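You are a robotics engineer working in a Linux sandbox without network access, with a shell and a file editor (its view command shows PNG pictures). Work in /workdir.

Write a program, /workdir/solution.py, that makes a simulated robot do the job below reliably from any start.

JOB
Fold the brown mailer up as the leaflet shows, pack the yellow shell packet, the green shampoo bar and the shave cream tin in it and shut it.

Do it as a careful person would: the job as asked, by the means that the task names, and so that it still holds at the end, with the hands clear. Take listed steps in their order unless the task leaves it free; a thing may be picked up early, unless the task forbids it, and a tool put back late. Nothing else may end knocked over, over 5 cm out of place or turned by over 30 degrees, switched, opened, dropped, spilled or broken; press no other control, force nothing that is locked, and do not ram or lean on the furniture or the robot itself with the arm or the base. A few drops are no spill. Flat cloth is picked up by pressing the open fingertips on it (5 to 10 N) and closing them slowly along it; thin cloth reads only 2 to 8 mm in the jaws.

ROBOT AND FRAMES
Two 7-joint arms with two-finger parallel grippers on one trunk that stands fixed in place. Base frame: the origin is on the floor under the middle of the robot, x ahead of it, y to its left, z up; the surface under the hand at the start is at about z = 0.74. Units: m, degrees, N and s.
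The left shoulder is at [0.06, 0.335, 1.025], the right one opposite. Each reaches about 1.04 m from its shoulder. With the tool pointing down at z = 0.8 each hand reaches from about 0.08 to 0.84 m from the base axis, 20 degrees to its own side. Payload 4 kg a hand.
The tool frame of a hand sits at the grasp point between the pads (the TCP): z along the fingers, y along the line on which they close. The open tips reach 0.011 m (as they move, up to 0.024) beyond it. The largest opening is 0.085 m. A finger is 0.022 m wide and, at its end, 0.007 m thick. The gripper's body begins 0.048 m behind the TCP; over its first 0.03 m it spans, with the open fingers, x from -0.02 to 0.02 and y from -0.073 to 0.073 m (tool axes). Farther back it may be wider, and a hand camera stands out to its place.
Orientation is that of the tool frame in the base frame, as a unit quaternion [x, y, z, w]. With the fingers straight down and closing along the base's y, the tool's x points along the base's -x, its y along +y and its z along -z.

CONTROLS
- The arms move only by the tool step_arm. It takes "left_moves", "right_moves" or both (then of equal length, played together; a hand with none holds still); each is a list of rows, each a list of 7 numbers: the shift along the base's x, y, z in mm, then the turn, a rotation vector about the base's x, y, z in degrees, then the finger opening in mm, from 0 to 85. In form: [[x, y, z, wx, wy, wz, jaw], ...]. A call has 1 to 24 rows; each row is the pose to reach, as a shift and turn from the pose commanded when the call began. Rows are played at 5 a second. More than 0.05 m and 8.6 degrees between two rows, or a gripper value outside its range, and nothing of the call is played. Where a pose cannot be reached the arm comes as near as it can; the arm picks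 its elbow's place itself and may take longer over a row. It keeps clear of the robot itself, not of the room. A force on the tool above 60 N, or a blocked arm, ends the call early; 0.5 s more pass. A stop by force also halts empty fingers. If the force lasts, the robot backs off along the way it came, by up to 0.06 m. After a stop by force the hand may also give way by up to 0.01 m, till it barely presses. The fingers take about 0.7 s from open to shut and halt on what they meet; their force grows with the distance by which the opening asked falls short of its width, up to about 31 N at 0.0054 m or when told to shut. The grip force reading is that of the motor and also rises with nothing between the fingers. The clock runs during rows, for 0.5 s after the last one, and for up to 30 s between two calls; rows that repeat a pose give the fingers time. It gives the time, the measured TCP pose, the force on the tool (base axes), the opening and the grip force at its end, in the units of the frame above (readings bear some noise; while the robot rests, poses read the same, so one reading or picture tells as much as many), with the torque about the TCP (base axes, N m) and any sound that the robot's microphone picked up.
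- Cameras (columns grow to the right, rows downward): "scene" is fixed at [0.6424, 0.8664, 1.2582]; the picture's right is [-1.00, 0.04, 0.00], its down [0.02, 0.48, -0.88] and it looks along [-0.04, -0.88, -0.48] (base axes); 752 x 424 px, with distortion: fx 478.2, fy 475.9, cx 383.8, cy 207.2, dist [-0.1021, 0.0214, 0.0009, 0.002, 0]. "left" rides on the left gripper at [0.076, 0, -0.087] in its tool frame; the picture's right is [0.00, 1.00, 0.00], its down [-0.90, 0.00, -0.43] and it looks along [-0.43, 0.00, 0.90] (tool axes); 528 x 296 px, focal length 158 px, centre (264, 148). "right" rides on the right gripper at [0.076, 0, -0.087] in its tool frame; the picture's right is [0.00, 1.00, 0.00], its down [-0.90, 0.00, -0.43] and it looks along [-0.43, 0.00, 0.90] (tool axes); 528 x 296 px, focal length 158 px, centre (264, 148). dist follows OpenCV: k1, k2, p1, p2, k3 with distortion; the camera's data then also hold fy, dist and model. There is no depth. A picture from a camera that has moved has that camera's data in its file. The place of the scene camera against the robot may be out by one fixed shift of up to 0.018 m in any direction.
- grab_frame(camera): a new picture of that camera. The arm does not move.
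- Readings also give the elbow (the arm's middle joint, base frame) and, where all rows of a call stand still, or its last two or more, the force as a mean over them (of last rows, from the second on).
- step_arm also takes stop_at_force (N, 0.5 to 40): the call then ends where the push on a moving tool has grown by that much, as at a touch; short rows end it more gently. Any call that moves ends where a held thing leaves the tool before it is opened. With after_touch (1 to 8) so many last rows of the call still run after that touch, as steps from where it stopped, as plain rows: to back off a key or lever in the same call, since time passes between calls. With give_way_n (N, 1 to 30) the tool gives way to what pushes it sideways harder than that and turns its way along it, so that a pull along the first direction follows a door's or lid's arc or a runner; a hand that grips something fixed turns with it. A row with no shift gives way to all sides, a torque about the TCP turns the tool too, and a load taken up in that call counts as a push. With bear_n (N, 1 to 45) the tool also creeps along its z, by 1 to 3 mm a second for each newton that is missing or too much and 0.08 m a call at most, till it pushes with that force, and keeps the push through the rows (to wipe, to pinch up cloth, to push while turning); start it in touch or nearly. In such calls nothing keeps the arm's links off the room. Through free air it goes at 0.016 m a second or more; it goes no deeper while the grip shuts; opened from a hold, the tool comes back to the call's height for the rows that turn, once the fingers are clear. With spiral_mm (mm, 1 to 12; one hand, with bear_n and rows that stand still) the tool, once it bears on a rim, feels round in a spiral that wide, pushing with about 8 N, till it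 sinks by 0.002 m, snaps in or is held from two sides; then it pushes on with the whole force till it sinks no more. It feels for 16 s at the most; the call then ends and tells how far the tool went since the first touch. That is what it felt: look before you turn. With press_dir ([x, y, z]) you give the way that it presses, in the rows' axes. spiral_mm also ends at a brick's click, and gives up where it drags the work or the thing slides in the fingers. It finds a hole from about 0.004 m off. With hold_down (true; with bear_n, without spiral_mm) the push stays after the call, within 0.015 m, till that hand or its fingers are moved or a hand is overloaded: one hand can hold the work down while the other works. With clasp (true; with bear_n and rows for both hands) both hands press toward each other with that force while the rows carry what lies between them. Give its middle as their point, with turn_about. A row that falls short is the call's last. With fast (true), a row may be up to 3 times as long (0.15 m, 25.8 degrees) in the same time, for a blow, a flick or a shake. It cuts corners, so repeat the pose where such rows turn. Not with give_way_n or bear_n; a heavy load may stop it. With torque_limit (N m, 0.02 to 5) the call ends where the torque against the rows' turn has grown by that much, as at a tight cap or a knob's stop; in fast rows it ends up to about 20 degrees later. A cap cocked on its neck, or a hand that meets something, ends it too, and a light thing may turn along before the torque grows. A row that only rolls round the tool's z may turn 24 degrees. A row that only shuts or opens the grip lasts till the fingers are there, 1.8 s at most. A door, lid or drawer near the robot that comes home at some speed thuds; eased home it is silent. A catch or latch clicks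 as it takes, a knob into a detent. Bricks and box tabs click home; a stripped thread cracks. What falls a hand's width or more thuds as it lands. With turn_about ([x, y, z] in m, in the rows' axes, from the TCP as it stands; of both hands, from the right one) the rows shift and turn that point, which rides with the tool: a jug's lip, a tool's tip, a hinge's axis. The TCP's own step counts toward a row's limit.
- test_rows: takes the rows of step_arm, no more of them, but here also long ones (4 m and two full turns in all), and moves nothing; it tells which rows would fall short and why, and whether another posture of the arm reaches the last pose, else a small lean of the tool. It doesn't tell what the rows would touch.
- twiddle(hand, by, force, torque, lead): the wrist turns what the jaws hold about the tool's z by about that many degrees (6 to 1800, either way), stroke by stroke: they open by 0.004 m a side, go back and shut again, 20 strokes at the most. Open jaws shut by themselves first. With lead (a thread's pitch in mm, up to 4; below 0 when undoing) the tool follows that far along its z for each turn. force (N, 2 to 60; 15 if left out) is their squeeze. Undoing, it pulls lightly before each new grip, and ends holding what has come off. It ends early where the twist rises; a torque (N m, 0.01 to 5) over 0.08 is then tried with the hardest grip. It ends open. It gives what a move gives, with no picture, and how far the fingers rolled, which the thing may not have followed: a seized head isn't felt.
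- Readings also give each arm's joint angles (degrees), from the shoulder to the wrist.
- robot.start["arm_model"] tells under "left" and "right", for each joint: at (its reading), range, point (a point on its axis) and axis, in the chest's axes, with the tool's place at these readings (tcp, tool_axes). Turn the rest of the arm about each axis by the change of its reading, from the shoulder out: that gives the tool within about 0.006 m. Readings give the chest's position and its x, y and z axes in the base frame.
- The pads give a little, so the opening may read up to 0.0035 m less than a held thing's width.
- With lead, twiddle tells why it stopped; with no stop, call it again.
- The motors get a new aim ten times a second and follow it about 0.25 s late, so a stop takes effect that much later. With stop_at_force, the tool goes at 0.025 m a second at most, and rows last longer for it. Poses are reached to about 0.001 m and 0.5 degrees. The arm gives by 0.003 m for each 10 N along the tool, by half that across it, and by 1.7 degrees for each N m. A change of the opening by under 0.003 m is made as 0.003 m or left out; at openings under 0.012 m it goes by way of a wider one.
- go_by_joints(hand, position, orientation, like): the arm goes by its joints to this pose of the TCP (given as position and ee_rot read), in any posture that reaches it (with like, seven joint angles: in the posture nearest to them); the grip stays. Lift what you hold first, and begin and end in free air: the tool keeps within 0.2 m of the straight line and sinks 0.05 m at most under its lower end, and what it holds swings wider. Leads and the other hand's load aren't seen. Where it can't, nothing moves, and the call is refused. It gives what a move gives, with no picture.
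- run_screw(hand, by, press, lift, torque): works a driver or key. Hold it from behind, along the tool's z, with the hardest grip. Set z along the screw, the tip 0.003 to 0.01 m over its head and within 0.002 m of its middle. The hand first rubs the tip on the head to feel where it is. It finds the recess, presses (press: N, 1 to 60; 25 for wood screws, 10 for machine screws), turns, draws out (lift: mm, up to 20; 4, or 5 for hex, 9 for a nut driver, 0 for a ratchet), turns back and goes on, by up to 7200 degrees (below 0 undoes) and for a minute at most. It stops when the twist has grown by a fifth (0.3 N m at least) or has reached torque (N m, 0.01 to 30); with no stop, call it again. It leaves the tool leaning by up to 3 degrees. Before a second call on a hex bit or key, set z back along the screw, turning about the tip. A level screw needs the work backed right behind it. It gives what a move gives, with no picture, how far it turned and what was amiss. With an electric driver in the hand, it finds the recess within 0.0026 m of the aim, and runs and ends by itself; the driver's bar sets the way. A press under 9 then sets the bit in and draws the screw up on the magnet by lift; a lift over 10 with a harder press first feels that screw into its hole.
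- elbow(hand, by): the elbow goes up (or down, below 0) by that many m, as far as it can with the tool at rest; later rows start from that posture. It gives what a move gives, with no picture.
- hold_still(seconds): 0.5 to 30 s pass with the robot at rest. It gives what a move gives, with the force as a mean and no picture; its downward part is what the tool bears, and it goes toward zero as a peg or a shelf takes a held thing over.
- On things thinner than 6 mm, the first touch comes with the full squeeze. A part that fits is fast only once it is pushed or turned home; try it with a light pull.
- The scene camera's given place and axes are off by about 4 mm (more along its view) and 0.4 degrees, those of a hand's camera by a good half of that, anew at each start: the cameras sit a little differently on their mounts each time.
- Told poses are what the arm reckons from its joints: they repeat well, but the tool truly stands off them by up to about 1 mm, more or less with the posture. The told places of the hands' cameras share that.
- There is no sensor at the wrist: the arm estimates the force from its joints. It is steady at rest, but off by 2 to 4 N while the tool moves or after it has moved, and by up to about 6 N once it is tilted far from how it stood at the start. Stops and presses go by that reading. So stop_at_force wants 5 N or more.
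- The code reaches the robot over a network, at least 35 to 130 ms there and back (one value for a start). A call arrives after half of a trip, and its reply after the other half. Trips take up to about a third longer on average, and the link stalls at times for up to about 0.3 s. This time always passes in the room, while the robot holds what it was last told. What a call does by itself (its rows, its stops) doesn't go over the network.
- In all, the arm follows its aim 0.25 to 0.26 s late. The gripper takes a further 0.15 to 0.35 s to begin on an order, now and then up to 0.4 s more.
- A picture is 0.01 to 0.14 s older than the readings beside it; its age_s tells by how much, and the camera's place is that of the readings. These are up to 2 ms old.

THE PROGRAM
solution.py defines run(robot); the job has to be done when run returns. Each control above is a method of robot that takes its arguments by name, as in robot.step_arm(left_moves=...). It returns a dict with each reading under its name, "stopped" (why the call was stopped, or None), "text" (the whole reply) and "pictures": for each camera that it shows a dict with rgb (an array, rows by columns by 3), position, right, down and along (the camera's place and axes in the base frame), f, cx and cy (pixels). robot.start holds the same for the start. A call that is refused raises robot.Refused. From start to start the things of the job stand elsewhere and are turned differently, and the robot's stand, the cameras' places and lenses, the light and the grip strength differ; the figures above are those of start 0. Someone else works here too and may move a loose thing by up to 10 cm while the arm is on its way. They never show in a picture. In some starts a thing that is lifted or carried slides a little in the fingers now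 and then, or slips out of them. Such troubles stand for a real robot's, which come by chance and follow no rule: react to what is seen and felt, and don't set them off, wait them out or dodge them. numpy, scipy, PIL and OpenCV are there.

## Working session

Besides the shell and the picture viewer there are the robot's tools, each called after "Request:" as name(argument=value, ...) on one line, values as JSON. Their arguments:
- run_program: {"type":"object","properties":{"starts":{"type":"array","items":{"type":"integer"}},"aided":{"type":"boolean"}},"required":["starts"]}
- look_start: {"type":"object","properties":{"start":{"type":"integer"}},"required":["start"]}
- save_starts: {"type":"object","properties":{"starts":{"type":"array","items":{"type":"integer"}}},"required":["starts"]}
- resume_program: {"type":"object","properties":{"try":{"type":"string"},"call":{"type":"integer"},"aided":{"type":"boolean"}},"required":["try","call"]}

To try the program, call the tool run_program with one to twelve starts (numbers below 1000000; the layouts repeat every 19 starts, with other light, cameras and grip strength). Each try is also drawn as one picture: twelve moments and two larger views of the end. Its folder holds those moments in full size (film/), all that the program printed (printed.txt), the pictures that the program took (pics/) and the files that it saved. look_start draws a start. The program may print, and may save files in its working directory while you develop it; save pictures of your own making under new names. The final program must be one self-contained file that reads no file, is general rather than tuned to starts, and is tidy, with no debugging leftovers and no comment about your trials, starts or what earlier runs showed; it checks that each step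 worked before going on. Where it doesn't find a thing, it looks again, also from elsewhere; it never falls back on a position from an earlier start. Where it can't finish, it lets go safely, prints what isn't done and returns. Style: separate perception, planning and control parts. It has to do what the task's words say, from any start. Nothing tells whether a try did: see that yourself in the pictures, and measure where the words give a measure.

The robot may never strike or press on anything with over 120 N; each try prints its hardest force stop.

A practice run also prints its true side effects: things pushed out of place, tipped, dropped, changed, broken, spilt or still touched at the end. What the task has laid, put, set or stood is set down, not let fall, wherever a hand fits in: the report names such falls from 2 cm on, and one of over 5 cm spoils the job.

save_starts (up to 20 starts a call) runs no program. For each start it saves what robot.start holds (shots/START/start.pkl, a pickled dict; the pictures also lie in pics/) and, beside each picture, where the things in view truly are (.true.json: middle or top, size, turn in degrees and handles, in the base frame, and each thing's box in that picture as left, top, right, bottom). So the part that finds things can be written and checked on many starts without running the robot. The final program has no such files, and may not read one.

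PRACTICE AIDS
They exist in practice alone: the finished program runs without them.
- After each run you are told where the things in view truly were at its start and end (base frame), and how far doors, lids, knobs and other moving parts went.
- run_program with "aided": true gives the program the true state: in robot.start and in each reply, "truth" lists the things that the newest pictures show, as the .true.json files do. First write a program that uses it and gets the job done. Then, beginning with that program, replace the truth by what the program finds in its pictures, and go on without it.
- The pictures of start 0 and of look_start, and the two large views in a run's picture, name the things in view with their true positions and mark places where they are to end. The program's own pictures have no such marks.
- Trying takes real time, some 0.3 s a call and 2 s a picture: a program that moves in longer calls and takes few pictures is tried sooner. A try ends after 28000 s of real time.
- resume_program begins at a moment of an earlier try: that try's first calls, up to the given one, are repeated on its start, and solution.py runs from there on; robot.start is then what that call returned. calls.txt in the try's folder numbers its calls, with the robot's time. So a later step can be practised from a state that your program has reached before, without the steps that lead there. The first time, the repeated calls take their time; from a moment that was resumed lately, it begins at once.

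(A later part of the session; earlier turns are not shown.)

Request:
run_program(starts=[200,201,202,203,204,205,206,207,208,209,210,211], aided=false)

```text
start 200: the program ran to its end; ended at 834 s after 464 calls; force stops 0; side effects: none; picture: runs/069_start200/film.png
truly, at the start (base frame, m): brown mailer middle [0.444, 0.263, 0.741], turned -93.0 degrees; yellow shell packet middle [0.555, -0.192, 0.756], turned -152.0 degrees; brown mailer inside top [0.448, 0.262, 0.743], turned -93.0 degrees; green shampoo bar middle [0.517, -0.121, 0.756], turned -152.0 degrees; shave cream tin middle [0.479, -0.051, 0.756], turned -152.0 degrees; brown mailer back wall middle [0.538, 0.258, 0.741], turned to -0.0 degrees (shut 90.0, open 0.0); brown mailer right back ear middle [0.53, 0.137, 0.741], turned to 0.0 degrees (shut 90.0, open 0.0); brown mailer front wall middle [0.349, 0.267, 0.741], turned to 0.0 degrees (shut 90.0, open 0.0); brown mailer right outer wall middle [0.437, 0.129, 0.741], turned to -0.0 degrees (shut 90.0, open 0.0); brown mailer left back ear middle [0.543, 0.379, 0.741], turned to 0.0 degrees (shut 90.0, open 0.0); brown mailer left outer wall middle [0.45, 0.396, 0.741], turned to -0.0 degrees (shut 90.0, open 0.0); brown goods board middle [0.517, -0.121, 0.744], turned -152.0 degrees; brown mailer lid middle [0.631, 0.253, 0.741], turned to -0.0 degrees (shut 90.0, open 0.0); brown mailer right wall top middle [0.435, 0.09, 0.741], turned to 0.0 degrees (shut 90.0, open 0.0); brown mailer right front ear middle [0.344, 0.146, 0.741], turned to -0.0 degrees (shut 90.0, open 0.0); brown mailer left front ear middle [0.357, 0.389, 0.741], turned to -0.0 degrees (shut 90.0, open 0.0)
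truly, at the end (base frame, m): brown mailer middle [0.461, 0.258, 0.741], turned -87.0 degrees; brown mailer right wall top middle [0.465, 0.163, 0.812], turned to 91.2 degrees (shut 90.0, open 0.0); brown mailer right outer wall middle [0.465, 0.16, 0.777], turned to 89.6 degrees (shut 90.0, open 0.0); brown mailer right lid wing middle [0.466, 0.175, 0.784], turned to 98.8 degrees (shut 90.0, open 0.0); brown mailer right inner wall middle [0.465, 0.167, 0.777], turned to 88.2 degrees (shut 90.0, open 0.0); brown mailer left wall top middle [0.456, 0.353, 0.812], turned to 93.3 degrees (shut 90.0, open 0.0); brown mailer left outer wall middle [0.456, 0.356, 0.777], turned to 89.6 degrees (shut 90.0, open 0.0); brown mailer left lid wing middle [0.458, 0.341, 0.784], turned to 98.6 degrees (shut 90.0, open 0.0); brown mailer lid middle [0.461, 0.258, 0.81], turned to 91.2 degrees (shut 90.0, open 0.0); brown mailer front wall middle [0.401, 0.255, 0.777], turned to 89.3 degrees (shut 90.0, open 0.0); brown mailer tuck flap middle [0.404, 0.255, 0.776], turned to 88.4 degrees (shut 90.0, open 0.0); brown mailer back wall middle [0.519, 0.261, 0.777], turned to 91.1 degrees (shut 90.0, open 0.0); brown goods board middle [0.517, -0.121, 0.744], turned -152.0 degrees; teal t-shirt middle [0.66, 0.793, 0.772], its own corners (two of the hem, then the upper outer ends) [[0.665, 0.714, 0.741], [0.657, 0.786, 0.741], [0.759, 0.843, 0.741], [0.584, 0.738, 0.741]], the middle of its top edge [0.683, 0.877, 0.745], 20% lying open
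truly, parts that move: brown mailer back wall turns from 90 (shut) to 0 (open) degrees: -0 at the start, -0 to 162.2 on the way, 91.1 at the end; brown mailer right back ear turns from 90 (shut) to 0 (open) degrees: 0 at the start, -77.5 to 146.7 on the way, 89.5 at the end; brown mailer front wall turns from 90 (shut) to 0 (open) degrees: 0 at the start, 0 to 163.3 on the way, 89.3 at the end; brown mailer right outer wall turns from 90 (shut) to 0 (open) degrees: -0 at the start, -0 to 90.4 on the way, 89.6 at the end; brown mailer left back ear turns from 90 (shut) to 0 (open) degrees: 0 at the start, -77.5 to 144.9 on the way, 89.5 at the end; brown mailer left outer wall turns from 90 (shut) to 0 (open) degrees: -0 at the start, -0 to 90.3 on the way, 89.6 at the end; brown mailer lid turns from 90 (shut) to 0 (open) degrees: -0 at the start, -16.7 to 91.3 on the way, 91.2 at the end; brown mailer right wall top turns from 90 (shut) to 0 (open) degrees: 0 at the start, -0.3 to 99.1 on the way, 91.2 at the end
The mailer is folded, packed and shut.

start 201: the program ran to its end; ended at 784 s after 441 calls; force stops 0; side effects: none; picture: runs/069_start201/film.png
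truly, at the start (base frame, m): brown mailer middle [0.428, 0.175, 0.741], turned -109.0 degrees; yellow shell packet middle [0.557, -0.282, 0.756], turned -144.0 degrees; brown mailer inside top [0.431, 0.173, 0.743], turned -109.0 degrees; green shampoo bar middle [0.51, -0.218, 0.756], turned -144.0 degrees; shave cream tin middle [0.462, -0.154, 0.756], turned -144.0 degrees; brown mailer back wall middle [0.517, 0.144, 0.741], turned to -0.0 degrees (shut 90.0, open 0.0); brown mailer left back ear middle [0.556, 0.259, 0.741], turned to 0.0 degrees (shut 90.0, open 0.0); brown mailer left outer wall middle [0.472, 0.301, 0.741], turned to -0.0 degrees (shut 90.0, open 0.0); brown goods board middle [0.51, -0.218, 0.744], turned -144.0 degrees; brown mailer lid middle [0.605, 0.113, 0.741], turned to -0.0 degrees (shut 90.0, open 0.0); brown mailer left lid wing middle [0.642, 0.22, 0.741], turned to 0.0 degrees (shut 90.0, open 0.0); brown mailer left wall top middle [0.484, 0.338, 0.741], turned to 0.0 degrees (shut 90.0, open 0.0); brown mailer right back ear middle [0.476, 0.029, 0.741], turned to 0.0 degrees (shut 90.0, open 0.0); brown mailer front wall middle [0.339, 0.206, 0.741], turned to 0.0 degrees (shut 90.0, open 0.0); brown mailer left front ear middle [0.38, 0.32, 0.741], turned to -0.0 degrees (shut 90.0, open 0.0); brown mailer left inner wall middle [0.497, 0.374, 0.741], turned to 0.0 degrees (shut 90.0, open 0.0)
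truly, at the end (base frame, m): brown mailer middle [0.475, 0.228, 0.741], turned -93.0 degrees; brown mailer right wall top middle [0.469, 0.133, 0.812], turned to 93.6 degrees (shut 90.0, open 0.0); brown mailer right outer wall middle [0.469, 0.13, 0.777], turned to 89.6 degrees (shut 90.0, open 0.0); brown mailer right lid wing middle [0.471, 0.146, 0.784], turned to 99.2 degrees (shut 90.0, open 0.0); brown mailer right inner wall middle [0.47, 0.137, 0.777], turned to 85.8 degrees (shut 90.0, open 0.0); brown mailer left wall top middle [0.481, 0.323, 0.813], turned to 86.5 degrees (shut 90.0, open 0.0); brown mailer left outer wall middle [0.481, 0.327, 0.777], turned to 89.6 degrees (shut 90.0, open 0.0); brown mailer left lid wing middle [0.481, 0.312, 0.784], turned to 96.8 degrees (shut 90.0, open 0.0); brown mailer lid middle [0.475, 0.228, 0.81], turned to 91.3 degrees (shut 90.0, open 0.0); brown mailer front wall middle [0.416, 0.232, 0.777], turned to 89.3 degrees (shut 90.0, open 0.0); brown mailer tuck flap middle [0.419, 0.232, 0.776], turned to 88.4 degrees (shut 90.0, open 0.0); brown mailer back wall middle [0.533, 0.225, 0.777], turned to 91.0 degrees (shut 90.0, open 0.0); brown goods board middle [0.51, -0.218, 0.744], turned -144.0 degrees; teal t-shirt middle [0.66, 0.743, 0.772], its own corners (two of the hem, then the upper outer ends) [[0.665, 0.664, 0.741], [0.657, 0.736, 0.741], [0.759, 0.793, 0.741], [0.584, 0.688, 0.741]], the middle of its top edge [0.683, 0.827, 0.745], 20% lying open
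truly, parts that move: brown mailer back wall turns from 90 (shut) to 0 (open) degrees: -0 at the start, -0 to 162.2 on the way, 91 at the end; brown mailer left back ear turns from 90 (shut) to 0 (open) degrees: 0 at the start, -77.5 to 145 on the way, 89.5 at the end; brown mailer left outer wall turns from 90 (shut) to 0 (open) degrees: -0 at the start, -0 to 90.3 on the way, 89.6 at the end; brown mailer lid turns from 90 (shut) to 0 (open) degrees: -0 at the start, -14 to 91.3 on the way, 91.3 at the end; brown mailer left lid wing turns from 90 (shut) to 0 (open) degrees: 0 at the start, -10.9 to 165.9 on the way, 96.8 at the end; brown mailer left wall top turns from 90 (shut) to 0 (open) degrees: 0 at the start, -0.4 to 99.4 on the way, 86.5 at the end; brown mailer right back ear turns from 90 (shut) to 0 (open) degrees: 0 at the start, -77.5 to 148.7 on the way, 89.5 at the end; brown mailer front wall turns from 90 (shut) to 0 (open) degrees: 0 at the start, 0 to 163.1 on the way, 89.3 at the end
The mailer is folded, packed and shut.

start 202: the program ran to its end; ended at 803 s after 443 calls; force stops 0; side effects: none; picture: runs/069_start202/film.png
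truly, at the start (base frame, m): brown mailer middle [0.478, 0.145, 0.741], turned -90.0 degrees; yellow shell packet middle [0.511, -0.251, 0.756], turned 84.0 degrees; brown mailer inside top [0.482, 0.145, 0.743], turned -90.0 degrees; green shampoo bar middle [0.591, -0.259, 0.756], turned 84.0 degrees; shave cream tin middle [0.671, -0.267, 0.756], turned 84.0 degrees; brown mailer right outer wall middle [0.477, 0.011, 0.741], turned to -0.0 degrees (shut 90.0, open 0.0); brown mailer front wall middle [0.384, 0.145, 0.741], turned to 0.0 degrees (shut 90.0, open 0.0); brown goods board middle [0.591, -0.259, 0.744], turned 84.0 degrees; brown mailer right front ear middle [0.384, 0.024, 0.741], turned to -0.0 degrees (shut 90.0, open 0.0); brown mailer right wall top middle [0.477, -0.028, 0.741], turned to 0.0 degrees (shut 90.0, open 0.0); brown mailer back wall middle [0.573, 0.144, 0.741], turned to -0.0 degrees (shut 90.0, open 0.0); brown mailer right back ear middle [0.571, 0.023, 0.741], turned to 0.0 degrees (shut 90.0, open 0.0); brown mailer right inner wall middle [0.477, -0.066, 0.741], turned to 0.0 degrees (shut 90.0, open 0.0); brown mailer left front ear middle [0.386, 0.267, 0.741], turned to -0.0 degrees (shut 90.0, open 0.0); brown mailer left outer wall middle [0.479, 0.279, 0.741], turned to -0.0 degrees (shut 90.0, open 0.0); brown mailer left back ear middle [0.572, 0.265, 0.741], turned to 0.0 degrees (shut 90.0, open 0.0)
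truly, at the end (base frame, m): brown mailer middle [0.465, 0.228, 0.741], turned -90.0 degrees; brown mailer right wall top middle [0.464, 0.133, 0.812], turned to 93.6 degrees (shut 90.0, open 0.0); brown mailer right outer wall middle [0.464, 0.13, 0.777], turned to 89.6 degrees (shut 90.0, open 0.0); brown mailer right lid wing middle [0.466, 0.145, 0.784], turned to 97.6 degrees (shut 90.0, open 0.0); brown mailer right inner wall middle [0.464, 0.137, 0.777], turned to 85.8 degrees (shut 90.0, open 0.0); brown mailer left wall top middle [0.465, 0.324, 0.812], turned to 91.5 degrees (shut 90.0, open 0.0); brown mailer left outer wall middle [0.465, 0.327, 0.777], turned to 89.6 degrees (shut 90.0, open 0.0); brown mailer left front ear middle [0.432, 0.324, 0.776], turned to 89.5 degrees (shut 90.0, open 0.0); brown mailer left lid wing middle [0.466, 0.312, 0.784], turned to 97.1 degrees (shut 90.0, open 0.0); brown mailer lid middle [0.465, 0.228, 0.81], turned to 91.2 degrees (shut 90.0, open 0.0); brown mailer front wall middle [0.405, 0.229, 0.777], turned to 89.3 degrees (shut 90.0, open 0.0); brown mailer tuck flap middle [0.408, 0.229, 0.776], turned to 88.4 degrees (shut 90.0, open 0.0); brown mailer back wall middle [0.523, 0.228, 0.777], turned to 91.1 degrees (shut 90.0, open 0.0); teal t-shirt middle [0.71, 0.643, 0.772], its own corners (two of the hem, then the upper outer ends) [[0.715, 0.564, 0.741], [0.707, 0.636, 0.741], [0.809, 0.693, 0.741], [0.634, 0.588, 0.741]], the middle of its top edge [0.733, 0.727, 0.745], 20% lying open; brown goods board middle [0.591, -0.259, 0.744], turned 84.0 degrees
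truly, parts that move: brown mailer right outer wall turns from 90 (shut) to 0 (open) degrees: -0 at the start, -0 to 90.4 on the way, 89.6 at the end; brown mailer front wall turns from 90 (shut) to 0 (open) degrees: 0 at the start, 0 to 163 on the way, 89.3 at the end; brown mailer right front ear turns from 90 (shut) to 0 (open) degrees: -0 at the start, -78.8 to 141.2 on the way, 89.5 at the end; brown mailer right wall top turns from 90 (shut) to 0 (open) degrees: 0 at the start, -0.3 to 99.2 on the way, 93.6 at the end; brown mailer back wall turns from 90 (shut) to 0 (open) degrees: -0 at the start, -0 to 162.2 on the way, 91.1 at the end; brown mailer right back ear turns from 90 (shut) to 0 (open) degrees: 0 at the start, -77.4 to 146.1 on the way, 89.5 at the end; brown mailer right inner wall turns from 90 (shut) to 0 (open) degrees: 0 at the start, 0 to 109.1 on the way, 85.8 at the end; brown mailer left front ear turns from 90 (shut) to 0 (open) degrees: -0 at the start, -78.8 to 143.3 on the way, 89.5 at the end
The mailer is folded, packed and shut.

start 203: the program ran to its end; ended at 792 s after 447 calls; force stops 0; side effects: none; picture: runs/069_start203/film.png
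truly, at the start (base frame, m): brown mailer middle [0.41, 0.266, 0.741], turned -100.0 degrees; yellow shell packet middle [0.535, -0.149, 0.756], turned 99.0 degrees; brown mailer inside top [0.414, 0.265, 0.743], turned -100.0 degrees; green shampoo bar middle [0.614, -0.136, 0.756], turned 99.0 degrees; shave cream tin middle [0.693, -0.123, 0.756], turned 99.0 degrees; brown mailer left back ear middle [0.522, 0.369, 0.741], turned to 0.0 degrees (shut 90.0, open 0.0); brown mailer left lid wing middle [0.614, 0.345, 0.741], turned to 0.0 degrees (shut 90.0, open 0.0); brown mailer left outer wall middle [0.433, 0.398, 0.741], turned to -0.0 degrees (shut 90.0, open 0.0); brown mailer left wall top middle [0.439, 0.436, 0.741], turned to 0.0 degrees (shut 90.0, open 0.0); brown mailer left inner wall middle [0.446, 0.474, 0.741], turned to 0.0 degrees (shut 90.0, open 0.0); brown mailer back wall middle [0.503, 0.249, 0.741], turned to -0.0 degrees (shut 90.0, open 0.0); brown mailer lid middle [0.594, 0.233, 0.741], turned to -0.0 degrees (shut 90.0, open 0.0); brown mailer left front ear middle [0.339, 0.401, 0.741], turned to -0.0 degrees (shut 90.0, open 0.0); brown mailer tuck flap middle [0.682, 0.218, 0.741], turned to -0.0 degrees (shut 90.0, open 0.0); brown mailer front wall middle [0.317, 0.282, 0.741], turned to -0.0 degrees (shut 90.0, open 0.0); brown mailer right back ear middle [0.481, 0.13, 0.741], turned to 0.0 degrees (shut 90.0, open 0.0)
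truly, at the end (base frame, m): brown mailer middle [0.47, 0.224, 0.741], turned -93.0 degrees; brown mailer right wall top middle [0.465, 0.129, 0.812], turned to 93.0 degrees (shut 90.0, open 0.0); brown mailer right outer wall middle [0.465, 0.126, 0.777], turned to 89.6 degrees (shut 90.0, open 0.0); brown mailer right lid wing middle [0.467, 0.14, 0.784], turned to 96.9 degrees (shut 90.0, open 0.0); brown mailer right inner wall middle [0.466, 0.133, 0.777], turned to 86.4 degrees (shut 90.0, open 0.0); brown mailer left wall top middle [0.475, 0.319, 0.812], turned to 93.7 degrees (shut 90.0, open 0.0); brown mailer left outer wall middle [0.476, 0.323, 0.777], turned to 89.6 degrees (shut 90.0, open 0.0); brown mailer left lid wing middle [0.476, 0.307, 0.784], turned to 97.9 degrees (shut 90.0, open 0.0); brown mailer lid middle [0.471, 0.224, 0.81], turned to 91.3 degrees (shut 90.0, open 0.0); brown mailer front wall middle [0.411, 0.227, 0.777], turned to 89.3 degrees (shut 90.0, open 0.0); brown mailer tuck flap middle [0.414, 0.227, 0.776], turned to 88.4 degrees (shut 90.0, open 0.0); brown mailer back wall middle [0.529, 0.221, 0.777], turned to 91.0 degrees (shut 90.0, open 0.0); brown goods board middle [0.614, -0.136, 0.744], turned 99.0 degrees; teal t-shirt middle [0.711, 0.793, 0.772], its own corners (two of the hem, then the upper outer ends) [[0.715, 0.714, 0.741], [0.707, 0.786, 0.741], [0.809, 0.842, 0.741], [0.634, 0.738, 0.741]], the middle of its top edge [0.734, 0.877, 0.745], 20% lying open
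truly, parts that move: brown mailer left back ear turns from 90 (shut) to 0 (open) degrees: 0 at the start, -77.5 to 150.9 on the way, 89.5 at the end; brown mailer left lid wing turns from 90 (shut) to 0 (open) degrees: 0 at the start, -11.2 to 167.3 on the way, 97.9 at the end; brown mailer left outer wall turns from 90 (shut) to 0 (open) degrees: -0 at the start, -0 to 90.3 on the way, 89.6 at the end; brown mailer left wall top turns from 90 (shut) to 0 (open) degrees: 0 at the start, -0.4 to 99.5 on the way, 93.7 at the end; brown mailer left inner wall turns from 90 (shut) to 0 (open) degrees: 0 at the start, 0 to 108.1 on the way, 85.7 at the end; brown mailer back wall turns from 90 (shut) to 0 (open) degrees: -0 at the start, -0 to 162.2 on the way, 91 at the end; brown mailer lid turns from 90 (shut) to 0 (open) degrees: -0 at the start, -14.9 to 91.3 on the way, 91.3 at the end; brown mailer left front ear turns from 90 (shut) to 0 (open) degrees: -0 at the start, -78.8 to 140.8 on the way, 89.5 at the end
The mailer is folded, packed and shut.

start 204: the program ran to its end; ended at 828 s after 465 calls; force stops 0; side effects: none; picture: runs/069_start204/film.png
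truly, at the start (base frame, m): brown mailer middle [0.471, 0.112, 0.741], turned -68.0 degrees; yellow shell packet middle [0.515, -0.335, 0.756], turned 152.0 degrees; brown mailer inside top [0.474, 0.114, 0.743], turned -68.0 degrees; green shampoo bar middle [0.552, -0.264, 0.756], turned 152.0 degrees; shave cream tin middle [0.589, -0.193, 0.756], turned 152.0 degrees; brown mailer back wall middle [0.559, 0.147, 0.741], turned to -0.0 degrees (shut 90.0, open 0.0); brown mailer left back ear middle [0.512, 0.259, 0.741], turned to 0.0 degrees (shut 90.0, open 0.0); brown goods board middle [0.552, -0.264, 0.744], turned 152.0 degrees; brown mailer left outer wall middle [0.421, 0.237, 0.741], turned to -0.0 degrees (shut 90.0, open 0.0); brown mailer lid middle [0.645, 0.181, 0.741], turned to -0.0 degrees (shut 90.0, open 0.0); brown mailer left lid wing middle [0.603, 0.287, 0.741], turned to 0.0 degrees (shut 90.0, open 0.0); brown mailer left wall top middle [0.407, 0.273, 0.741], turned to 0.0 degrees (shut 90.0, open 0.0); brown mailer front wall middle [0.383, 0.077, 0.741], turned to 0.0 degrees (shut 90.0, open 0.0); brown mailer right back ear middle [0.602, 0.034, 0.741], turned to 0.0 degrees (shut 90.0, open 0.0); brown mailer left front ear middle [0.339, 0.191, 0.741], turned to -0.0 degrees (shut 90.0, open 0.0); brown mailer left inner wall middle [0.393, 0.308, 0.741], turned to 0.0 degrees (shut 90.0, open 0.0)
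truly, at the end (base frame, m): brown mailer middle [0.468, 0.223, 0.741], turned -91.0 degrees; brown mailer right wall top middle [0.466, 0.128, 0.812], turned to 93.7 degrees (shut 90.0, open 0.0); brown mailer right outer wall middle [0.466, 0.124, 0.777], turned to 89.6 degrees (shut 90.0, open 0.0); brown mailer right lid wing middle [0.468, 0.14, 0.784], turned to 99.7 degrees (shut 90.0, open 0.0); brown mailer right inner wall middle [0.466, 0.131, 0.777], turned to 85.7 degrees (shut 90.0, open 0.0); brown mailer left wall top middle [0.47, 0.318, 0.812], turned to 93.7 degrees (shut 90.0, open 0.0); brown mailer left outer wall middle [0.47, 0.321, 0.777], turned to 89.6 degrees (shut 90.0, open 0.0); brown mailer left lid wing middle [0.471, 0.306, 0.784], turned to 97.3 degrees (shut 90.0, open 0.0); brown mailer lid middle [0.468, 0.223, 0.81], turned to 91.2 degrees (shut 90.0, open 0.0); brown mailer front wall middle [0.408, 0.224, 0.777], turned to 89.3 degrees (shut 90.0, open 0.0); brown mailer tuck flap middle [0.411, 0.224, 0.776], turned to 88.4 degrees (shut 90.0, open 0.0); brown mailer back wall middle [0.526, 0.222, 0.777], turned to 91.1 degrees (shut 90.0, open 0.0); teal t-shirt middle [0.66, 0.643, 0.772], its own corners (two of the hem, then the upper outer ends) [[0.665, 0.564, 0.741], [0.657, 0.636, 0.741], [0.759, 0.693, 0.741], [0.584, 0.588, 0.741]], the middle of its top edge [0.683, 0.727, 0.745], 20% lying open; brown goods board middle [0.552, -0.264, 0.744], turned 152.0 degrees
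truly, parts that move: brown mailer back wall turns from 90 (shut) to 0 (open) degrees: -0 at the start, -0 to 162.3 on the way, 91.1 at the end; brown mailer left back ear turns from 90 (shut) to 0 (open) degrees: 0 at the start, -77.7 to 145.9 on the way, 89.5 at the end; brown mailer left outer wall turns from 90 (shut) to 0 (open) degrees: -0 at the start, -0 to 90.3 on the way, 89.6 at the end; brown mailer lid turns from 90 (shut) to 0 (open) degrees: -0 at the start, -16.1 to 91.3 on the way, 91.2 at the end; brown mailer left lid wing turns from 90 (shut) to 0 (open) degrees: 0 at the start, -11.2 to 167.6 on the way, 97.3 at the end; brown mailer left wall top turns from 90 (shut) to 0 (open) degrees: 0 at the start, -0.4 to 99.5 on the way, 93.7 at the end; brown mailer front wall turns from 90 (shut) to 0 (open) degrees: 0 at the start, 0 to 163.2 on the way, 89.3 at the end; brown mailer right back ear turns from 90 (shut) to 0 (open) degrees: 0 at the start, -77.7 to 146.8 on the way, 89.5 at the end
The mailer is folded, packed and shut.

start 205: the program ran to its end; ended at 800 s after 450 calls; force stops 0; side effects: none; picture: runs/069_start205/film.png
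truly, at the start (base frame, m): brown mailer middle [0.456, 0.247, 0.741], turned -69.0 degrees; yellow shell packet middle [0.415, -0.226, 0.756], turned 126.0 degrees; brown mailer inside top [0.46, 0.248, 0.743], turned -69.0 degrees; green shampoo bar middle [0.48, -0.179, 0.756], turned 126.0 degrees; shave cream tin middle [0.545, -0.133, 0.756], turned 126.0 degrees; brown mailer back wall middle [0.545, 0.28, 0.741], turned to -0.0 degrees (shut 90.0, open 0.0); brown mailer left back ear middle [0.501, 0.393, 0.741], turned to 0.0 degrees (shut 90.0, open 0.0); brown goods board middle [0.48, -0.179, 0.744], turned 126.0 degrees; brown mailer left outer wall middle [0.409, 0.372, 0.741], turned to -0.0 degrees (shut 90.0, open 0.0); brown mailer lid middle [0.632, 0.313, 0.741], turned to -0.0 degrees (shut 90.0, open 0.0); brown mailer front wall middle [0.368, 0.214, 0.741], turned to 0.0 degrees (shut 90.0, open 0.0); brown mailer right back ear middle [0.586, 0.166, 0.741], turned to 0.0 degrees (shut 90.0, open 0.0); brown mailer left wall top middle [0.395, 0.409, 0.741], turned to 0.0 degrees (shut 90.0, open 0.0); brown mailer left lid wing middle [0.592, 0.419, 0.741], turned to 0.0 degrees (shut 90.0, open 0.0); brown mailer right outer wall middle [0.503, 0.121, 0.741], turned to -0.0 degrees (shut 90.0, open 0.0); brown mailer left front ear middle [0.326, 0.328, 0.741], turned to -0.0 degrees (shut 90.0, open 0.0)
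truly, at the end (base frame, m): brown mailer middle [0.464, 0.228, 0.741], turned -92.0 degrees; brown mailer right wall top middle [0.461, 0.133, 0.812], turned to 91.4 degrees (shut 90.0, open 0.0); brown mailer right outer wall middle [0.461, 0.13, 0.777], turned to 89.6 degrees (shut 90.0, open 0.0); brown mailer right lid wing middle [0.463, 0.145, 0.784], turned to 97.5 degrees (shut 90.0, open 0.0); brown mailer right inner wall middle [0.461, 0.137, 0.777], turned to 88.1 degrees (shut 90.0, open 0.0); brown mailer left wall top middle [0.467, 0.323, 0.812], turned to 92.3 degrees (shut 90.0, open 0.0); brown mailer left outer wall middle [0.467, 0.327, 0.777], turned to 89.6 degrees (shut 90.0, open 0.0); brown mailer left lid wing middle [0.468, 0.312, 0.784], turned to 96.9 degrees (shut 90.0, open 0.0); brown mailer lid middle [0.464, 0.228, 0.81], turned to 91.2 degrees (shut 90.0, open 0.0); brown mailer front wall middle [0.404, 0.23, 0.777], turned to 89.3 degrees (shut 90.0, open 0.0); brown mailer tuck flap middle [0.407, 0.23, 0.776], turned to 88.4 degrees (shut 90.0, open 0.0); brown mailer back wall middle [0.522, 0.226, 0.777], turned to 91.0 degrees (shut 90.0, open 0.0); brown goods board middle [0.48, -0.179, 0.744], turned 126.0 degrees; teal t-shirt middle [0.66, 0.793, 0.772], its own corners (two of the hem, then the upper outer ends) [[0.665, 0.714, 0.741], [0.657, 0.786, 0.741], [0.759, 0.843, 0.741], [0.584, 0.738, 0.741]], the middle of its top edge [0.683, 0.877, 0.745], 20% lying open
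truly, parts that move: brown mailer back wall turns from 90 (shut) to 0 (open) degrees: -0 at the start, -0 to 162.4 on the way, 91 at the end; brown mailer left back ear turns from 90 (shut) to 0 (open) degrees: 0 at the start, -78 to 147.4 on the way, 89.5 at the end; brown mailer left outer wall turns from 90 (shut) to 0 (open) degrees: -0 at the start, -0 to 90.3 on the way, 89.6 at the end; brown mailer lid turns from 90 (shut) to 0 (open) degrees: -0 at the start, -13.7 to 91.3 on the way, 91.2 at the end; brown mailer front wall turns from 90 (shut) to 0 (open) degrees: 0 at the start, 0 to 163.1 on the way, 89.3 at the end; brown mailer right back ear turns from 90 (shut) to 0 (open) degrees: 0 at the start, -78 to 146.7 on the way, 89.5 at the end; brown mailer left wall top turns from 90 (shut) to 0 (open) degrees: 0 at the start, -0.3 to 99.3 on the way, 92.3 at the end; brown mailer left lid wing turns from 90 (shut) to 0 (open) degrees: 0 at the start, -11.3 to 166.4 on the way, 96.9 at the end
The mailer is folded, packed and shut.

start 206: the program ran to its end; ended at 796 s after 460 calls; force stops 0; side effects: none; picture: runs/069_start206/film.png
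truly, at the start (base frame, m): brown mailer middle [0.507, 0.048, 0.741], turned -21.0 degrees; yellow shell packet middle [0.495, -0.221, 0.756], turned 23.0 degrees; brown mailer inside top [0.509, 0.052, 0.743], turned -21.0 degrees; green shampoo bar middle [0.526, -0.295, 0.756], turned 23.0 degrees; shave cream tin middle [0.557, -0.369, 0.756], turned 23.0 degrees; brown mailer left outer wall middle [0.382, 0.095, 0.741], turned to -0.0 degrees (shut 90.0, open 0.0); brown mailer left back ear middle [0.426, 0.178, 0.741], turned to 0.0 degrees (shut 90.0, open 0.0); brown goods board middle [0.526, -0.295, 0.744], turned 23.0 degrees; brown mailer back wall middle [0.54, 0.137, 0.741], turned to -0.0 degrees (shut 90.0, open 0.0); brown mailer left wall top middle [0.345, 0.109, 0.741], turned to -0.0 degrees (shut 90.0, open 0.0); brown mailer left inner wall middle [0.309, 0.122, 0.741], turned to -0.0 degrees (shut 90.0, open 0.0); brown mailer left front ear middle [0.361, 0.003, 0.741], turned to -0.0 degrees (shut 90.0, open 0.0); brown mailer left lid wing middle [0.467, 0.263, 0.741], turned to 0.0 degrees (shut 90.0, open 0.0); brown mailer front wall middle [0.474, -0.04, 0.741], turned to 0.0 degrees (shut 90.0, open 0.0); brown mailer lid middle [0.573, 0.224, 0.741], turned to -0.0 degrees (shut 90.0, open 0.0); brown mailer right back ear middle [0.653, 0.093, 0.741], turned to 0.0 degrees (shut 90.0, open 0.0)
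truly, at the end (base frame, m): brown mailer middle [0.471, 0.224, 0.741], turned -88.0 degrees; brown mailer right wall top middle [0.474, 0.129, 0.812], turned to 92.7 degrees (shut 90.0, open 0.0); brown mailer right outer wall middle [0.474, 0.126, 0.777], turned to 89.6 degrees (shut 90.0, open 0.0); brown mailer right lid wing middle [0.475, 0.141, 0.784], turned to 97.2 degrees (shut 90.0, open 0.0); brown mailer right inner wall middle [0.474, 0.133, 0.777], turned to 86.7 degrees (shut 90.0, open 0.0); brown mailer left wall top middle [0.468, 0.319, 0.812], turned to 92.1 degrees (shut 90.0, open 0.0); brown mailer left outer wall middle [0.468, 0.323, 0.777], turned to 89.6 degrees (shut 90.0, open 0.0); brown mailer left lid wing middle [0.47, 0.308, 0.784], turned to 97.6 degrees (shut 90.0, open 0.0); brown mailer lid middle [0.471, 0.224, 0.81], turned to 91.3 degrees (shut 90.0, open 0.0); brown mailer front wall middle [0.412, 0.222, 0.777], turned to 89.3 degrees (shut 90.0, open 0.0); brown mailer tuck flap middle [0.415, 0.222, 0.776], turned to 88.4 degrees (shut 90.0, open 0.0); brown mailer back wall middle [0.529, 0.226, 0.777], turned to 91.0 degrees (shut 90.0, open 0.0); teal t-shirt middle [0.71, 0.643, 0.772], its own corners (two of the hem, then the upper outer ends) [[0.715, 0.564, 0.741], [0.707, 0.636, 0.741], [0.809, 0.693, 0.741], [0.634, 0.588, 0.741]], the middle of its top edge [0.733, 0.727, 0.745], 20% lying open; brown goods board middle [0.526, -0.295, 0.744], turned 23.0 degrees
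truly, parts that move: brown mailer left outer wall turns from 90 (shut) to 0 (open) degrees: -0 at the start, -0 to 90.3 on the way, 89.6 at the end; brown mailer left back ear turns from 90 (shut) to 0 (open) degrees: 0 at the start, -78.2 to 149.9 on the way, 89.5 at the end; brown mailer back wall turns from 90 (shut) to 0 (open) degrees: -0 at the start, -0.1 to 162.5 on the way, 91 at the end; brown mailer left wall top turns from 90 (shut) to 0 (open) degrees: -0 at the start, -0.5 to 99.4 on the way, 92.1 at the end; brown mailer left inner wall turns from 90 (shut) to 0 (open) degrees: -0 at the start, -0 to 110 on the way, 87.3 at the end; brown mailer left front ear turns from 90 (shut) to 0 (open) degrees: -0 at the start, -78.8 to 141.9 on the way, 89.5 at the end; brown mailer left lid wing turns from 90 (shut) to 0 (open) degrees: 0 at the start, -10.7 to 167.5 on the way, 97.6 at the end; brown mailer front wall turns from 90 (shut) to 0 (open) degrees: 0 at the start, 0 to 163.1 on the way, 89.3 at the end
The mailer is folded, packed and shut.

start 207: the program ran to its end; ended at 824 s after 467 calls; force stops 0; side effects: none; picture: runs/069_start207/film.png
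truly, at the start (base frame, m): brown mailer middle [0.447, 0.29, 0.741], turned -80.0 degrees; yellow shell packet middle [0.565, -0.08, 0.756], turned -26.0 degrees; brown mailer inside top [0.451, 0.291, 0.743], turned -80.0 degrees; green shampoo bar middle [0.53, -0.152, 0.756], turned -26.0 degrees; shave cream tin middle [0.495, -0.224, 0.756], turned -26.0 degrees; brown mailer back wall middle [0.54, 0.307, 0.741], turned to -0.0 degrees (shut 90.0, open 0.0); brown mailer right outer wall middle [0.47, 0.158, 0.741], turned to -0.0 degrees (shut 90.0, open 0.0); brown mailer right back ear middle [0.56, 0.187, 0.741], turned to 0.0 degrees (shut 90.0, open 0.0); brown mailer front wall middle [0.354, 0.274, 0.741], turned to 0.0 degrees (shut 90.0, open 0.0); brown mailer right wall top middle [0.477, 0.12, 0.741], turned to 0.0 degrees (shut 90.0, open 0.0); brown mailer right front ear middle [0.376, 0.155, 0.741], turned to -0.0 degrees (shut 90.0, open 0.0); brown mailer left outer wall middle [0.424, 0.422, 0.741], turned to -0.0 degrees (shut 90.0, open 0.0); brown mailer left back ear middle [0.518, 0.426, 0.741], turned to 0.0 degrees (shut 90.0, open 0.0); brown mailer lid middle [0.632, 0.323, 0.741], turned to -0.0 degrees (shut 90.0, open 0.0); brown mailer right inner wall middle [0.484, 0.082, 0.741], turned to 0.0 degrees (shut 90.0, open 0.0); brown mailer right lid wing middle [0.651, 0.211, 0.741], turned to 0.0 degrees (shut 90.0, open 0.0)
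truly, at the end (base frame, m): brown mailer middle [0.471, 0.228, 0.741], turned -88.0 degrees; brown mailer right wall top middle [0.475, 0.133, 0.813], turned to 88.4 degrees (shut 90.0, open 0.0); brown mailer right outer wall middle [0.475, 0.129, 0.777], turned to 89.6 degrees (shut 90.0, open 0.0); brown mailer right lid wing middle [0.476, 0.144, 0.784], turned to 96.1 degrees (shut 90.0, open 0.0); brown mailer right inner wall middle [0.475, 0.136, 0.778], turned to 91.0 degrees (shut 90.0, open 0.0); brown mailer left wall top middle [0.468, 0.323, 0.812], turned to 91.1 degrees (shut 90.0, open 0.0); brown mailer left outer wall middle [0.467, 0.326, 0.777], turned to 89.6 degrees (shut 90.0, open 0.0); brown mailer left lid wing middle [0.469, 0.312, 0.784], turned to 95.9 degrees (shut 90.0, open 0.0); brown mailer lid middle [0.472, 0.228, 0.81], turned to 91.2 degrees (shut 90.0, open 0.0); brown mailer front wall middle [0.412, 0.225, 0.777], turned to 89.3 degrees (shut 90.0, open 0.0); brown mailer tuck flap middle [0.415, 0.225, 0.776], turned to 88.4 degrees (shut 90.0, open 0.0); brown mailer back wall middle [0.53, 0.23, 0.777], turned to 91.1 degrees (shut 90.0, open 0.0); brown goods board middle [0.53, -0.152, 0.744], turned -26.0 degrees; teal t-shirt middle [0.71, 0.793, 0.772], its own corners (two of the hem, then the upper outer ends) [[0.715, 0.714, 0.741], [0.707, 0.786, 0.741], [0.809, 0.843, 0.741], [0.634, 0.738, 0.741]], the middle of its top edge [0.733, 0.877, 0.745], 20% lying open
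truly, parts that move: brown mailer back wall turns from 90 (shut) to 0 (open) degrees: -0 at the start, -0 to 162.4 on the way, 91.1 at the end; brown mailer right outer wall turns from 90 (shut) to 0 (open) degrees: -0 at the start, -0.1 to 90.4 on the way, 89.6 at the end; brown mailer right back ear turns from 90 (shut) to 0 (open) degrees: 0 at the start, -78.2 to 145.9 on the way, 89.5 at the end; brown mailer front wall turns from 90 (shut) to 0 (open) degrees: 0 at the start, 0 to 163.1 on the way, 89.3 at the end; brown mailer right wall top turns from 90 (shut) to 0 (open) degrees: 0 at the start, -0.3 to 98.7 on the way, 88.4 at the end; brown mailer right front ear turns from 90 (shut) to 0 (open) degrees: -0 at the start, -78.8 to 141.8 on the way, 89.5 at the end; brown mailer left outer wall turns from 90 (shut) to 0 (open) degrees: -0 at the start, -0 to 90.4 on the way, 89.6 at the end; brown mailer left back ear turns from 90 (shut) to 0 (open) degrees: 0 at the start, -78.2 to 145.4 on the way, 89.5 at the end
The mailer is folded, packed and shut.

start 208: the program ran to its end; ended at 840 s after 448 calls; force stops 0; side effects: none; picture: runs/069_start208/film.png
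truly, at the start (base frame, m): brown mailer middle [0.442, 0.3, 0.741], turned -103.0 degrees; yellow shell packet middle [0.643, -0.082, 0.756], turned -45.0 degrees; brown mailer inside top [0.446, 0.299, 0.743], turned -103.0 degrees; green shampoo bar middle [0.587, -0.139, 0.756], turned -45.0 degrees; shave cream tin middle [0.53, -0.196, 0.756], turned -45.0 degrees; brown mailer back wall middle [0.534, 0.279, 0.741], turned to -0.0 degrees (shut 90.0, open 0.0); brown mailer left back ear middle [0.56, 0.397, 0.741], turned to 0.0 degrees (shut 90.0, open 0.0); brown mailer lid middle [0.625, 0.258, 0.741], turned to -0.0 degrees (shut 90.0, open 0.0); brown mailer left lid wing middle [0.65, 0.369, 0.741], turned to 0.0 degrees (shut 90.0, open 0.0); brown mailer left outer wall middle [0.472, 0.43, 0.741], turned to -0.0 degrees (shut 90.0, open 0.0); brown mailer right back ear middle [0.506, 0.161, 0.741], turned to 0.0 degrees (shut 90.0, open 0.0); brown mailer left wall top middle [0.48, 0.468, 0.741], turned to 0.0 degrees (shut 90.0, open 0.0); brown mailer right lid wing middle [0.6, 0.147, 0.741], turned to 0.0 degrees (shut 90.0, open 0.0); brown mailer tuck flap middle [0.712, 0.238, 0.741], turned to -0.0 degrees (shut 90.0, open 0.0); brown goods board middle [0.587, -0.139, 0.744], turned -45.0 degrees; brown mailer front wall middle [0.35, 0.321, 0.741], turned to 0.0 degrees (shut 90.0, open 0.0)
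truly, at the end (base frame, m): brown mailer middle [0.464, 0.228, 0.741], turned -93.0 degrees; brown mailer right wall top middle [0.46, 0.133, 0.812], turned to 93.0 degrees (shut 90.0, open 0.0); brown mailer right outer wall middle [0.459, 0.129, 0.777], turned to 89.6 degrees (shut 90.0, open 0.0); brown mailer right lid wing middle [0.461, 0.144, 0.784], turned to 96.4 degrees (shut 90.0, open 0.0); brown mailer right inner wall middle [0.46, 0.137, 0.777], turned to 86.4 degrees (shut 90.0, open 0.0); brown mailer left wall top middle [0.468, 0.323, 0.812], turned to 92.5 degrees (shut 90.0, open 0.0); brown mailer left outer wall middle [0.469, 0.326, 0.777], turned to 89.6 degrees (shut 90.0, open 0.0); brown mailer left lid wing middle [0.469, 0.311, 0.784], turned to 98.5 degrees (shut 90.0, open 0.0); brown mailer lid middle [0.464, 0.228, 0.81], turned to 91.2 degrees (shut 90.0, open 0.0); brown mailer front wall middle [0.405, 0.231, 0.777], turned to 89.3 degrees (shut 90.0, open 0.0); brown mailer tuck flap middle [0.408, 0.231, 0.776], turned to 88.4 degrees (shut 90.0, open 0.0); brown mailer back wall middle [0.522, 0.225, 0.777], turned to 91.1 degrees (shut 90.0, open 0.0); brown goods board middle [0.587, -0.139, 0.744], turned -45.0 degrees; teal t-shirt middle [0.71, 0.793, 0.772], its own corners (two of the hem, then the upper outer ends) [[0.715, 0.714, 0.741], [0.707, 0.786, 0.741], [0.809, 0.843, 0.741], [0.634, 0.738, 0.741]], the middle of its top edge [0.733, 0.877, 0.745], 20% lying open
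truly, parts that move: brown mailer back wall turns from 90 (shut) to 0 (open) degrees: -0 at the start, -0 to 162.3 on the way, 91.1 at the end; brown mailer left back ear turns from 90 (shut) to 0 (open) degrees: 0 at the start, -77.7 to 148 on the way, 89.5 at the end; brown mailer lid turns from 90 (shut) to 0 (open) degrees: -0 at the start, -14.5 to 91.3 on the way, 91.2 at the end; brown mailer left lid wing turns from 90 (shut) to 0 (open) degrees: 0 at the start, -11.7 to 169.1 on the way, 98.5 at the end; brown mailer left outer wall turns from 90 (shut) to 0 (open) degrees: -0 at the start, -0 to 90.3 on the way, 89.6 at the end; brown mailer right back ear turns from 90 (shut) to 0 (open) degrees: 0 at the start, -77.7 to 146.5 on the way, 89.5 at the end; brown mailer left wall top turns from 90 (shut) to 0 (open) degrees: 0 at the start, -0.4 to 99.4 on the way, 92.5 at the end; brown mailer right lid wing turns from 90 (shut) to 0 (open) degrees: 0 at the start, -1.5 to 165.1 on the way, 96.4 at the end
The mailer is folded, packed and shut.

start 209: the program ran to its end; ended at 856 s after 464 calls; force stops 0; side effects: none; picture: runs/069_start209/film.png
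truly, at the start (base frame, m): brown mailer middle [0.491, 0.156, 0.741], turned -88.0 degrees; yellow shell packet middle [0.552, -0.39, 0.756], turned 145.0 degrees; brown mailer inside top [0.495, 0.156, 0.743], turned -88.0 degrees; green shampoo bar middle [0.599, -0.325, 0.756], turned 145.0 degrees; shave cream tin middle [0.645, -0.26, 0.756], turned 145.0 degrees; brown mailer back wall middle [0.585, 0.159, 0.741], turned to -0.0 degrees (shut 90.0, open 0.0); brown mailer front wall middle [0.396, 0.152, 0.741], turned to 0.0 degrees (shut 90.0, open 0.0); brown mailer left outer wall middle [0.485, 0.289, 0.741], turned to -0.0 degrees (shut 90.0, open 0.0); brown mailer left back ear middle [0.579, 0.28, 0.741], turned to 0.0 degrees (shut 90.0, open 0.0); brown mailer right outer wall middle [0.496, 0.022, 0.741], turned to -0.0 degrees (shut 90.0, open 0.0); brown mailer right back ear middle [0.588, 0.038, 0.741], turned to 0.0 degrees (shut 90.0, open 0.0); brown mailer lid middle [0.678, 0.163, 0.741], turned to -0.0 degrees (shut 90.0, open 0.0); brown mailer left front ear middle [0.393, 0.273, 0.741], turned to -0.0 degrees (shut 90.0, open 0.0); brown mailer left wall top middle [0.484, 0.328, 0.741], turned to 0.0 degrees (shut 90.0, open 0.0); brown mailer right front ear middle [0.402, 0.031, 0.741], turned to -0.0 degrees (shut 90.0, open 0.0); brown mailer right wall top middle [0.497, -0.017, 0.741], turned to 0.0 degrees (shut 90.0, open 0.0)
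truly, at the end (base frame, m): brown mailer middle [0.466, 0.225, 0.741], turned -91.0 degrees; brown mailer right wall top middle [0.464, 0.129, 0.812], turned to 93.5 degrees (shut 90.0, open 0.0); brown mailer right outer wall middle [0.464, 0.126, 0.777], turned to 89.6 degrees (shut 90.0, open 0.0); brown mailer right lid wing middle [0.465, 0.142, 0.784], turned to 99.7 degrees (shut 90.0, open 0.0); brown mailer right inner wall middle [0.464, 0.133, 0.777], turned to 85.9 degrees (shut 90.0, open 0.0); brown mailer left wall top middle [0.468, 0.32, 0.812], turned to 94.6 degrees (shut 90.0, open 0.0); brown mailer left outer wall middle [0.468, 0.323, 0.777], turned to 89.6 degrees (shut 90.0, open 0.0); brown mailer left lid wing middle [0.469, 0.307, 0.784], turned to 99.7 degrees (shut 90.0, open 0.0); brown mailer lid middle [0.466, 0.225, 0.81], turned to 91.2 degrees (shut 90.0, open 0.0); brown mailer front wall middle [0.406, 0.226, 0.777], turned to 89.3 degrees (shut 90.0, open 0.0); brown mailer tuck flap middle [0.409, 0.226, 0.776], turned to 88.4 degrees (shut 90.0, open 0.0); brown mailer back wall middle [0.524, 0.223, 0.777], turned to 91.1 degrees (shut 90.0, open 0.0); teal t-shirt middle [0.76, 0.643, 0.772], its own corners (two of the hem, then the upper outer ends) [[0.765, 0.564, 0.741], [0.757, 0.636, 0.741], [0.859, 0.693, 0.741], [0.684, 0.589, 0.741]], the middle of its top edge [0.783, 0.727, 0.745], 20% lying open
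truly, parts that move: brown mailer back wall turns from 90 (shut) to 0 (open) degrees: -0 at the start, -0 to 162.3 on the way, 91.1 at the end; brown mailer front wall turns from 90 (shut) to 0 (open) degrees: 0 at the start, 0 to 163.2 on the way, 89.3 at the end; brown mailer left outer wall turns from 90 (shut) to 0 (open) degrees: -0 at the start, -0 to 90.4 on the way, 89.6 at the end; brown mailer left back ear turns from 90 (shut) to 0 (open) degrees: 0 at the start, -77.8 to 148.4 on the way, 89.5 at the end; brown mailer right outer wall turns from 90 (shut) to 0 (open) degrees: -0 at the start, -0.1 to 90.4 on the way, 89.6 at the end; brown mailer right back ear turns from 90 (shut) to 0 (open) degrees: 0 at the start, -77.8 to 144.7 on the way, 89.5 at the end; brown mailer lid turns from 90 (shut) to 0 (open) degrees: -0 at the start, -14.1 to 91.3 on the way, 91.2 at the end; brown mailer left front ear turns from 90 (shut) to 0 (open) degrees: -0 at the start, -78.8 to 144.5 on the way, 89.5 at the end
The mailer is folded, packed and shut.

start 210: the program ran to its end; ended at 836 s after 464 calls; force stops 0; side effects: none; picture: runs/069_start210/film.png
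truly, at the start (base frame, m): brown mailer middle [0.418, 0.198, 0.741], turned -70.0 degrees; yellow shell packet middle [0.439, -0.275, 0.756], turned 100.0 degrees; brown mailer inside top [0.422, 0.2, 0.743], turned -70.0 degrees; green shampoo bar middle [0.518, -0.262, 0.756], turned 100.0 degrees; shave cream tin middle [0.597, -0.248, 0.756], turned 100.0 degrees; brown goods board middle [0.518, -0.262, 0.744], turned 100.0 degrees; brown mailer right outer wall middle [0.465, 0.073, 0.741], turned to -0.0 degrees (shut 90.0, open 0.0); brown mailer front wall middle [0.33, 0.165, 0.741], turned to 0.0 degrees (shut 90.0, open 0.0); brown mailer back wall middle [0.507, 0.231, 0.741], turned to -0.0 degrees (shut 90.0, open 0.0); brown mailer right front ear middle [0.373, 0.052, 0.741], turned to -0.0 degrees (shut 90.0, open 0.0); brown mailer right back ear middle [0.548, 0.117, 0.741], turned to 0.0 degrees (shut 90.0, open 0.0); brown mailer right wall top middle [0.478, 0.036, 0.741], turned to 0.0 degrees (shut 90.0, open 0.0); brown mailer right inner wall middle [0.492, 0.0, 0.741], turned to 0.0 degrees (shut 90.0, open 0.0); brown mailer left outer wall middle [0.372, 0.324, 0.741], turned to -0.0 degrees (shut 90.0, open 0.0); brown mailer left front ear middle [0.289, 0.28, 0.741], turned to -0.0 degrees (shut 90.0, open 0.0); brown mailer left back ear middle [0.463, 0.344, 0.741], turned to 0.0 degrees (shut 90.0, open 0.0)
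truly, at the end (base frame, m): brown mailer middle [0.463, 0.224, 0.741], turned -91.0 degrees; brown mailer right wall top middle [0.461, 0.129, 0.812], turned to 93.6 degrees (shut 90.0, open 0.0); brown mailer right outer wall middle [0.461, 0.126, 0.777], turned to 89.6 degrees (shut 90.0, open 0.0); brown mailer right lid wing middle [0.463, 0.14, 0.784], turned to 96.4 degrees (shut 90.0, open 0.0); brown mailer right inner wall middle [0.461, 0.133, 0.777], turned to 85.8 degrees (shut 90.0, open 0.0); brown mailer left wall top middle [0.464, 0.319, 0.812], turned to 93.2 degrees (shut 90.0, open 0.0); brown mailer left outer wall middle [0.464, 0.323, 0.777], turned to 89.6 degrees (shut 90.0, open 0.0); brown mailer left lid wing middle [0.465, 0.307, 0.784], turned to 99.0 degrees (shut 90.0, open 0.0); brown mailer lid middle [0.463, 0.224, 0.81], turned to 91.2 degrees (shut 90.0, open 0.0); brown mailer front wall middle [0.403, 0.225, 0.777], turned to 89.3 degrees (shut 90.0, open 0.0); brown mailer tuck flap middle [0.406, 0.225, 0.776], turned to 88.4 degrees (shut 90.0, open 0.0); brown mailer back wall middle [0.521, 0.223, 0.777], turned to 91.1 degrees (shut 90.0, open 0.0); teal t-shirt middle [0.661, 0.693, 0.772], its own corners (two of the hem, then the upper outer ends) [[0.665, 0.614, 0.741], [0.657, 0.686, 0.741], [0.759, 0.742, 0.741], [0.584, 0.638, 0.741]], the middle of its top edge [0.684, 0.777, 0.745], 20% lying open; brown goods board middle [0.518, -0.262, 0.744], turned 100.0 degrees
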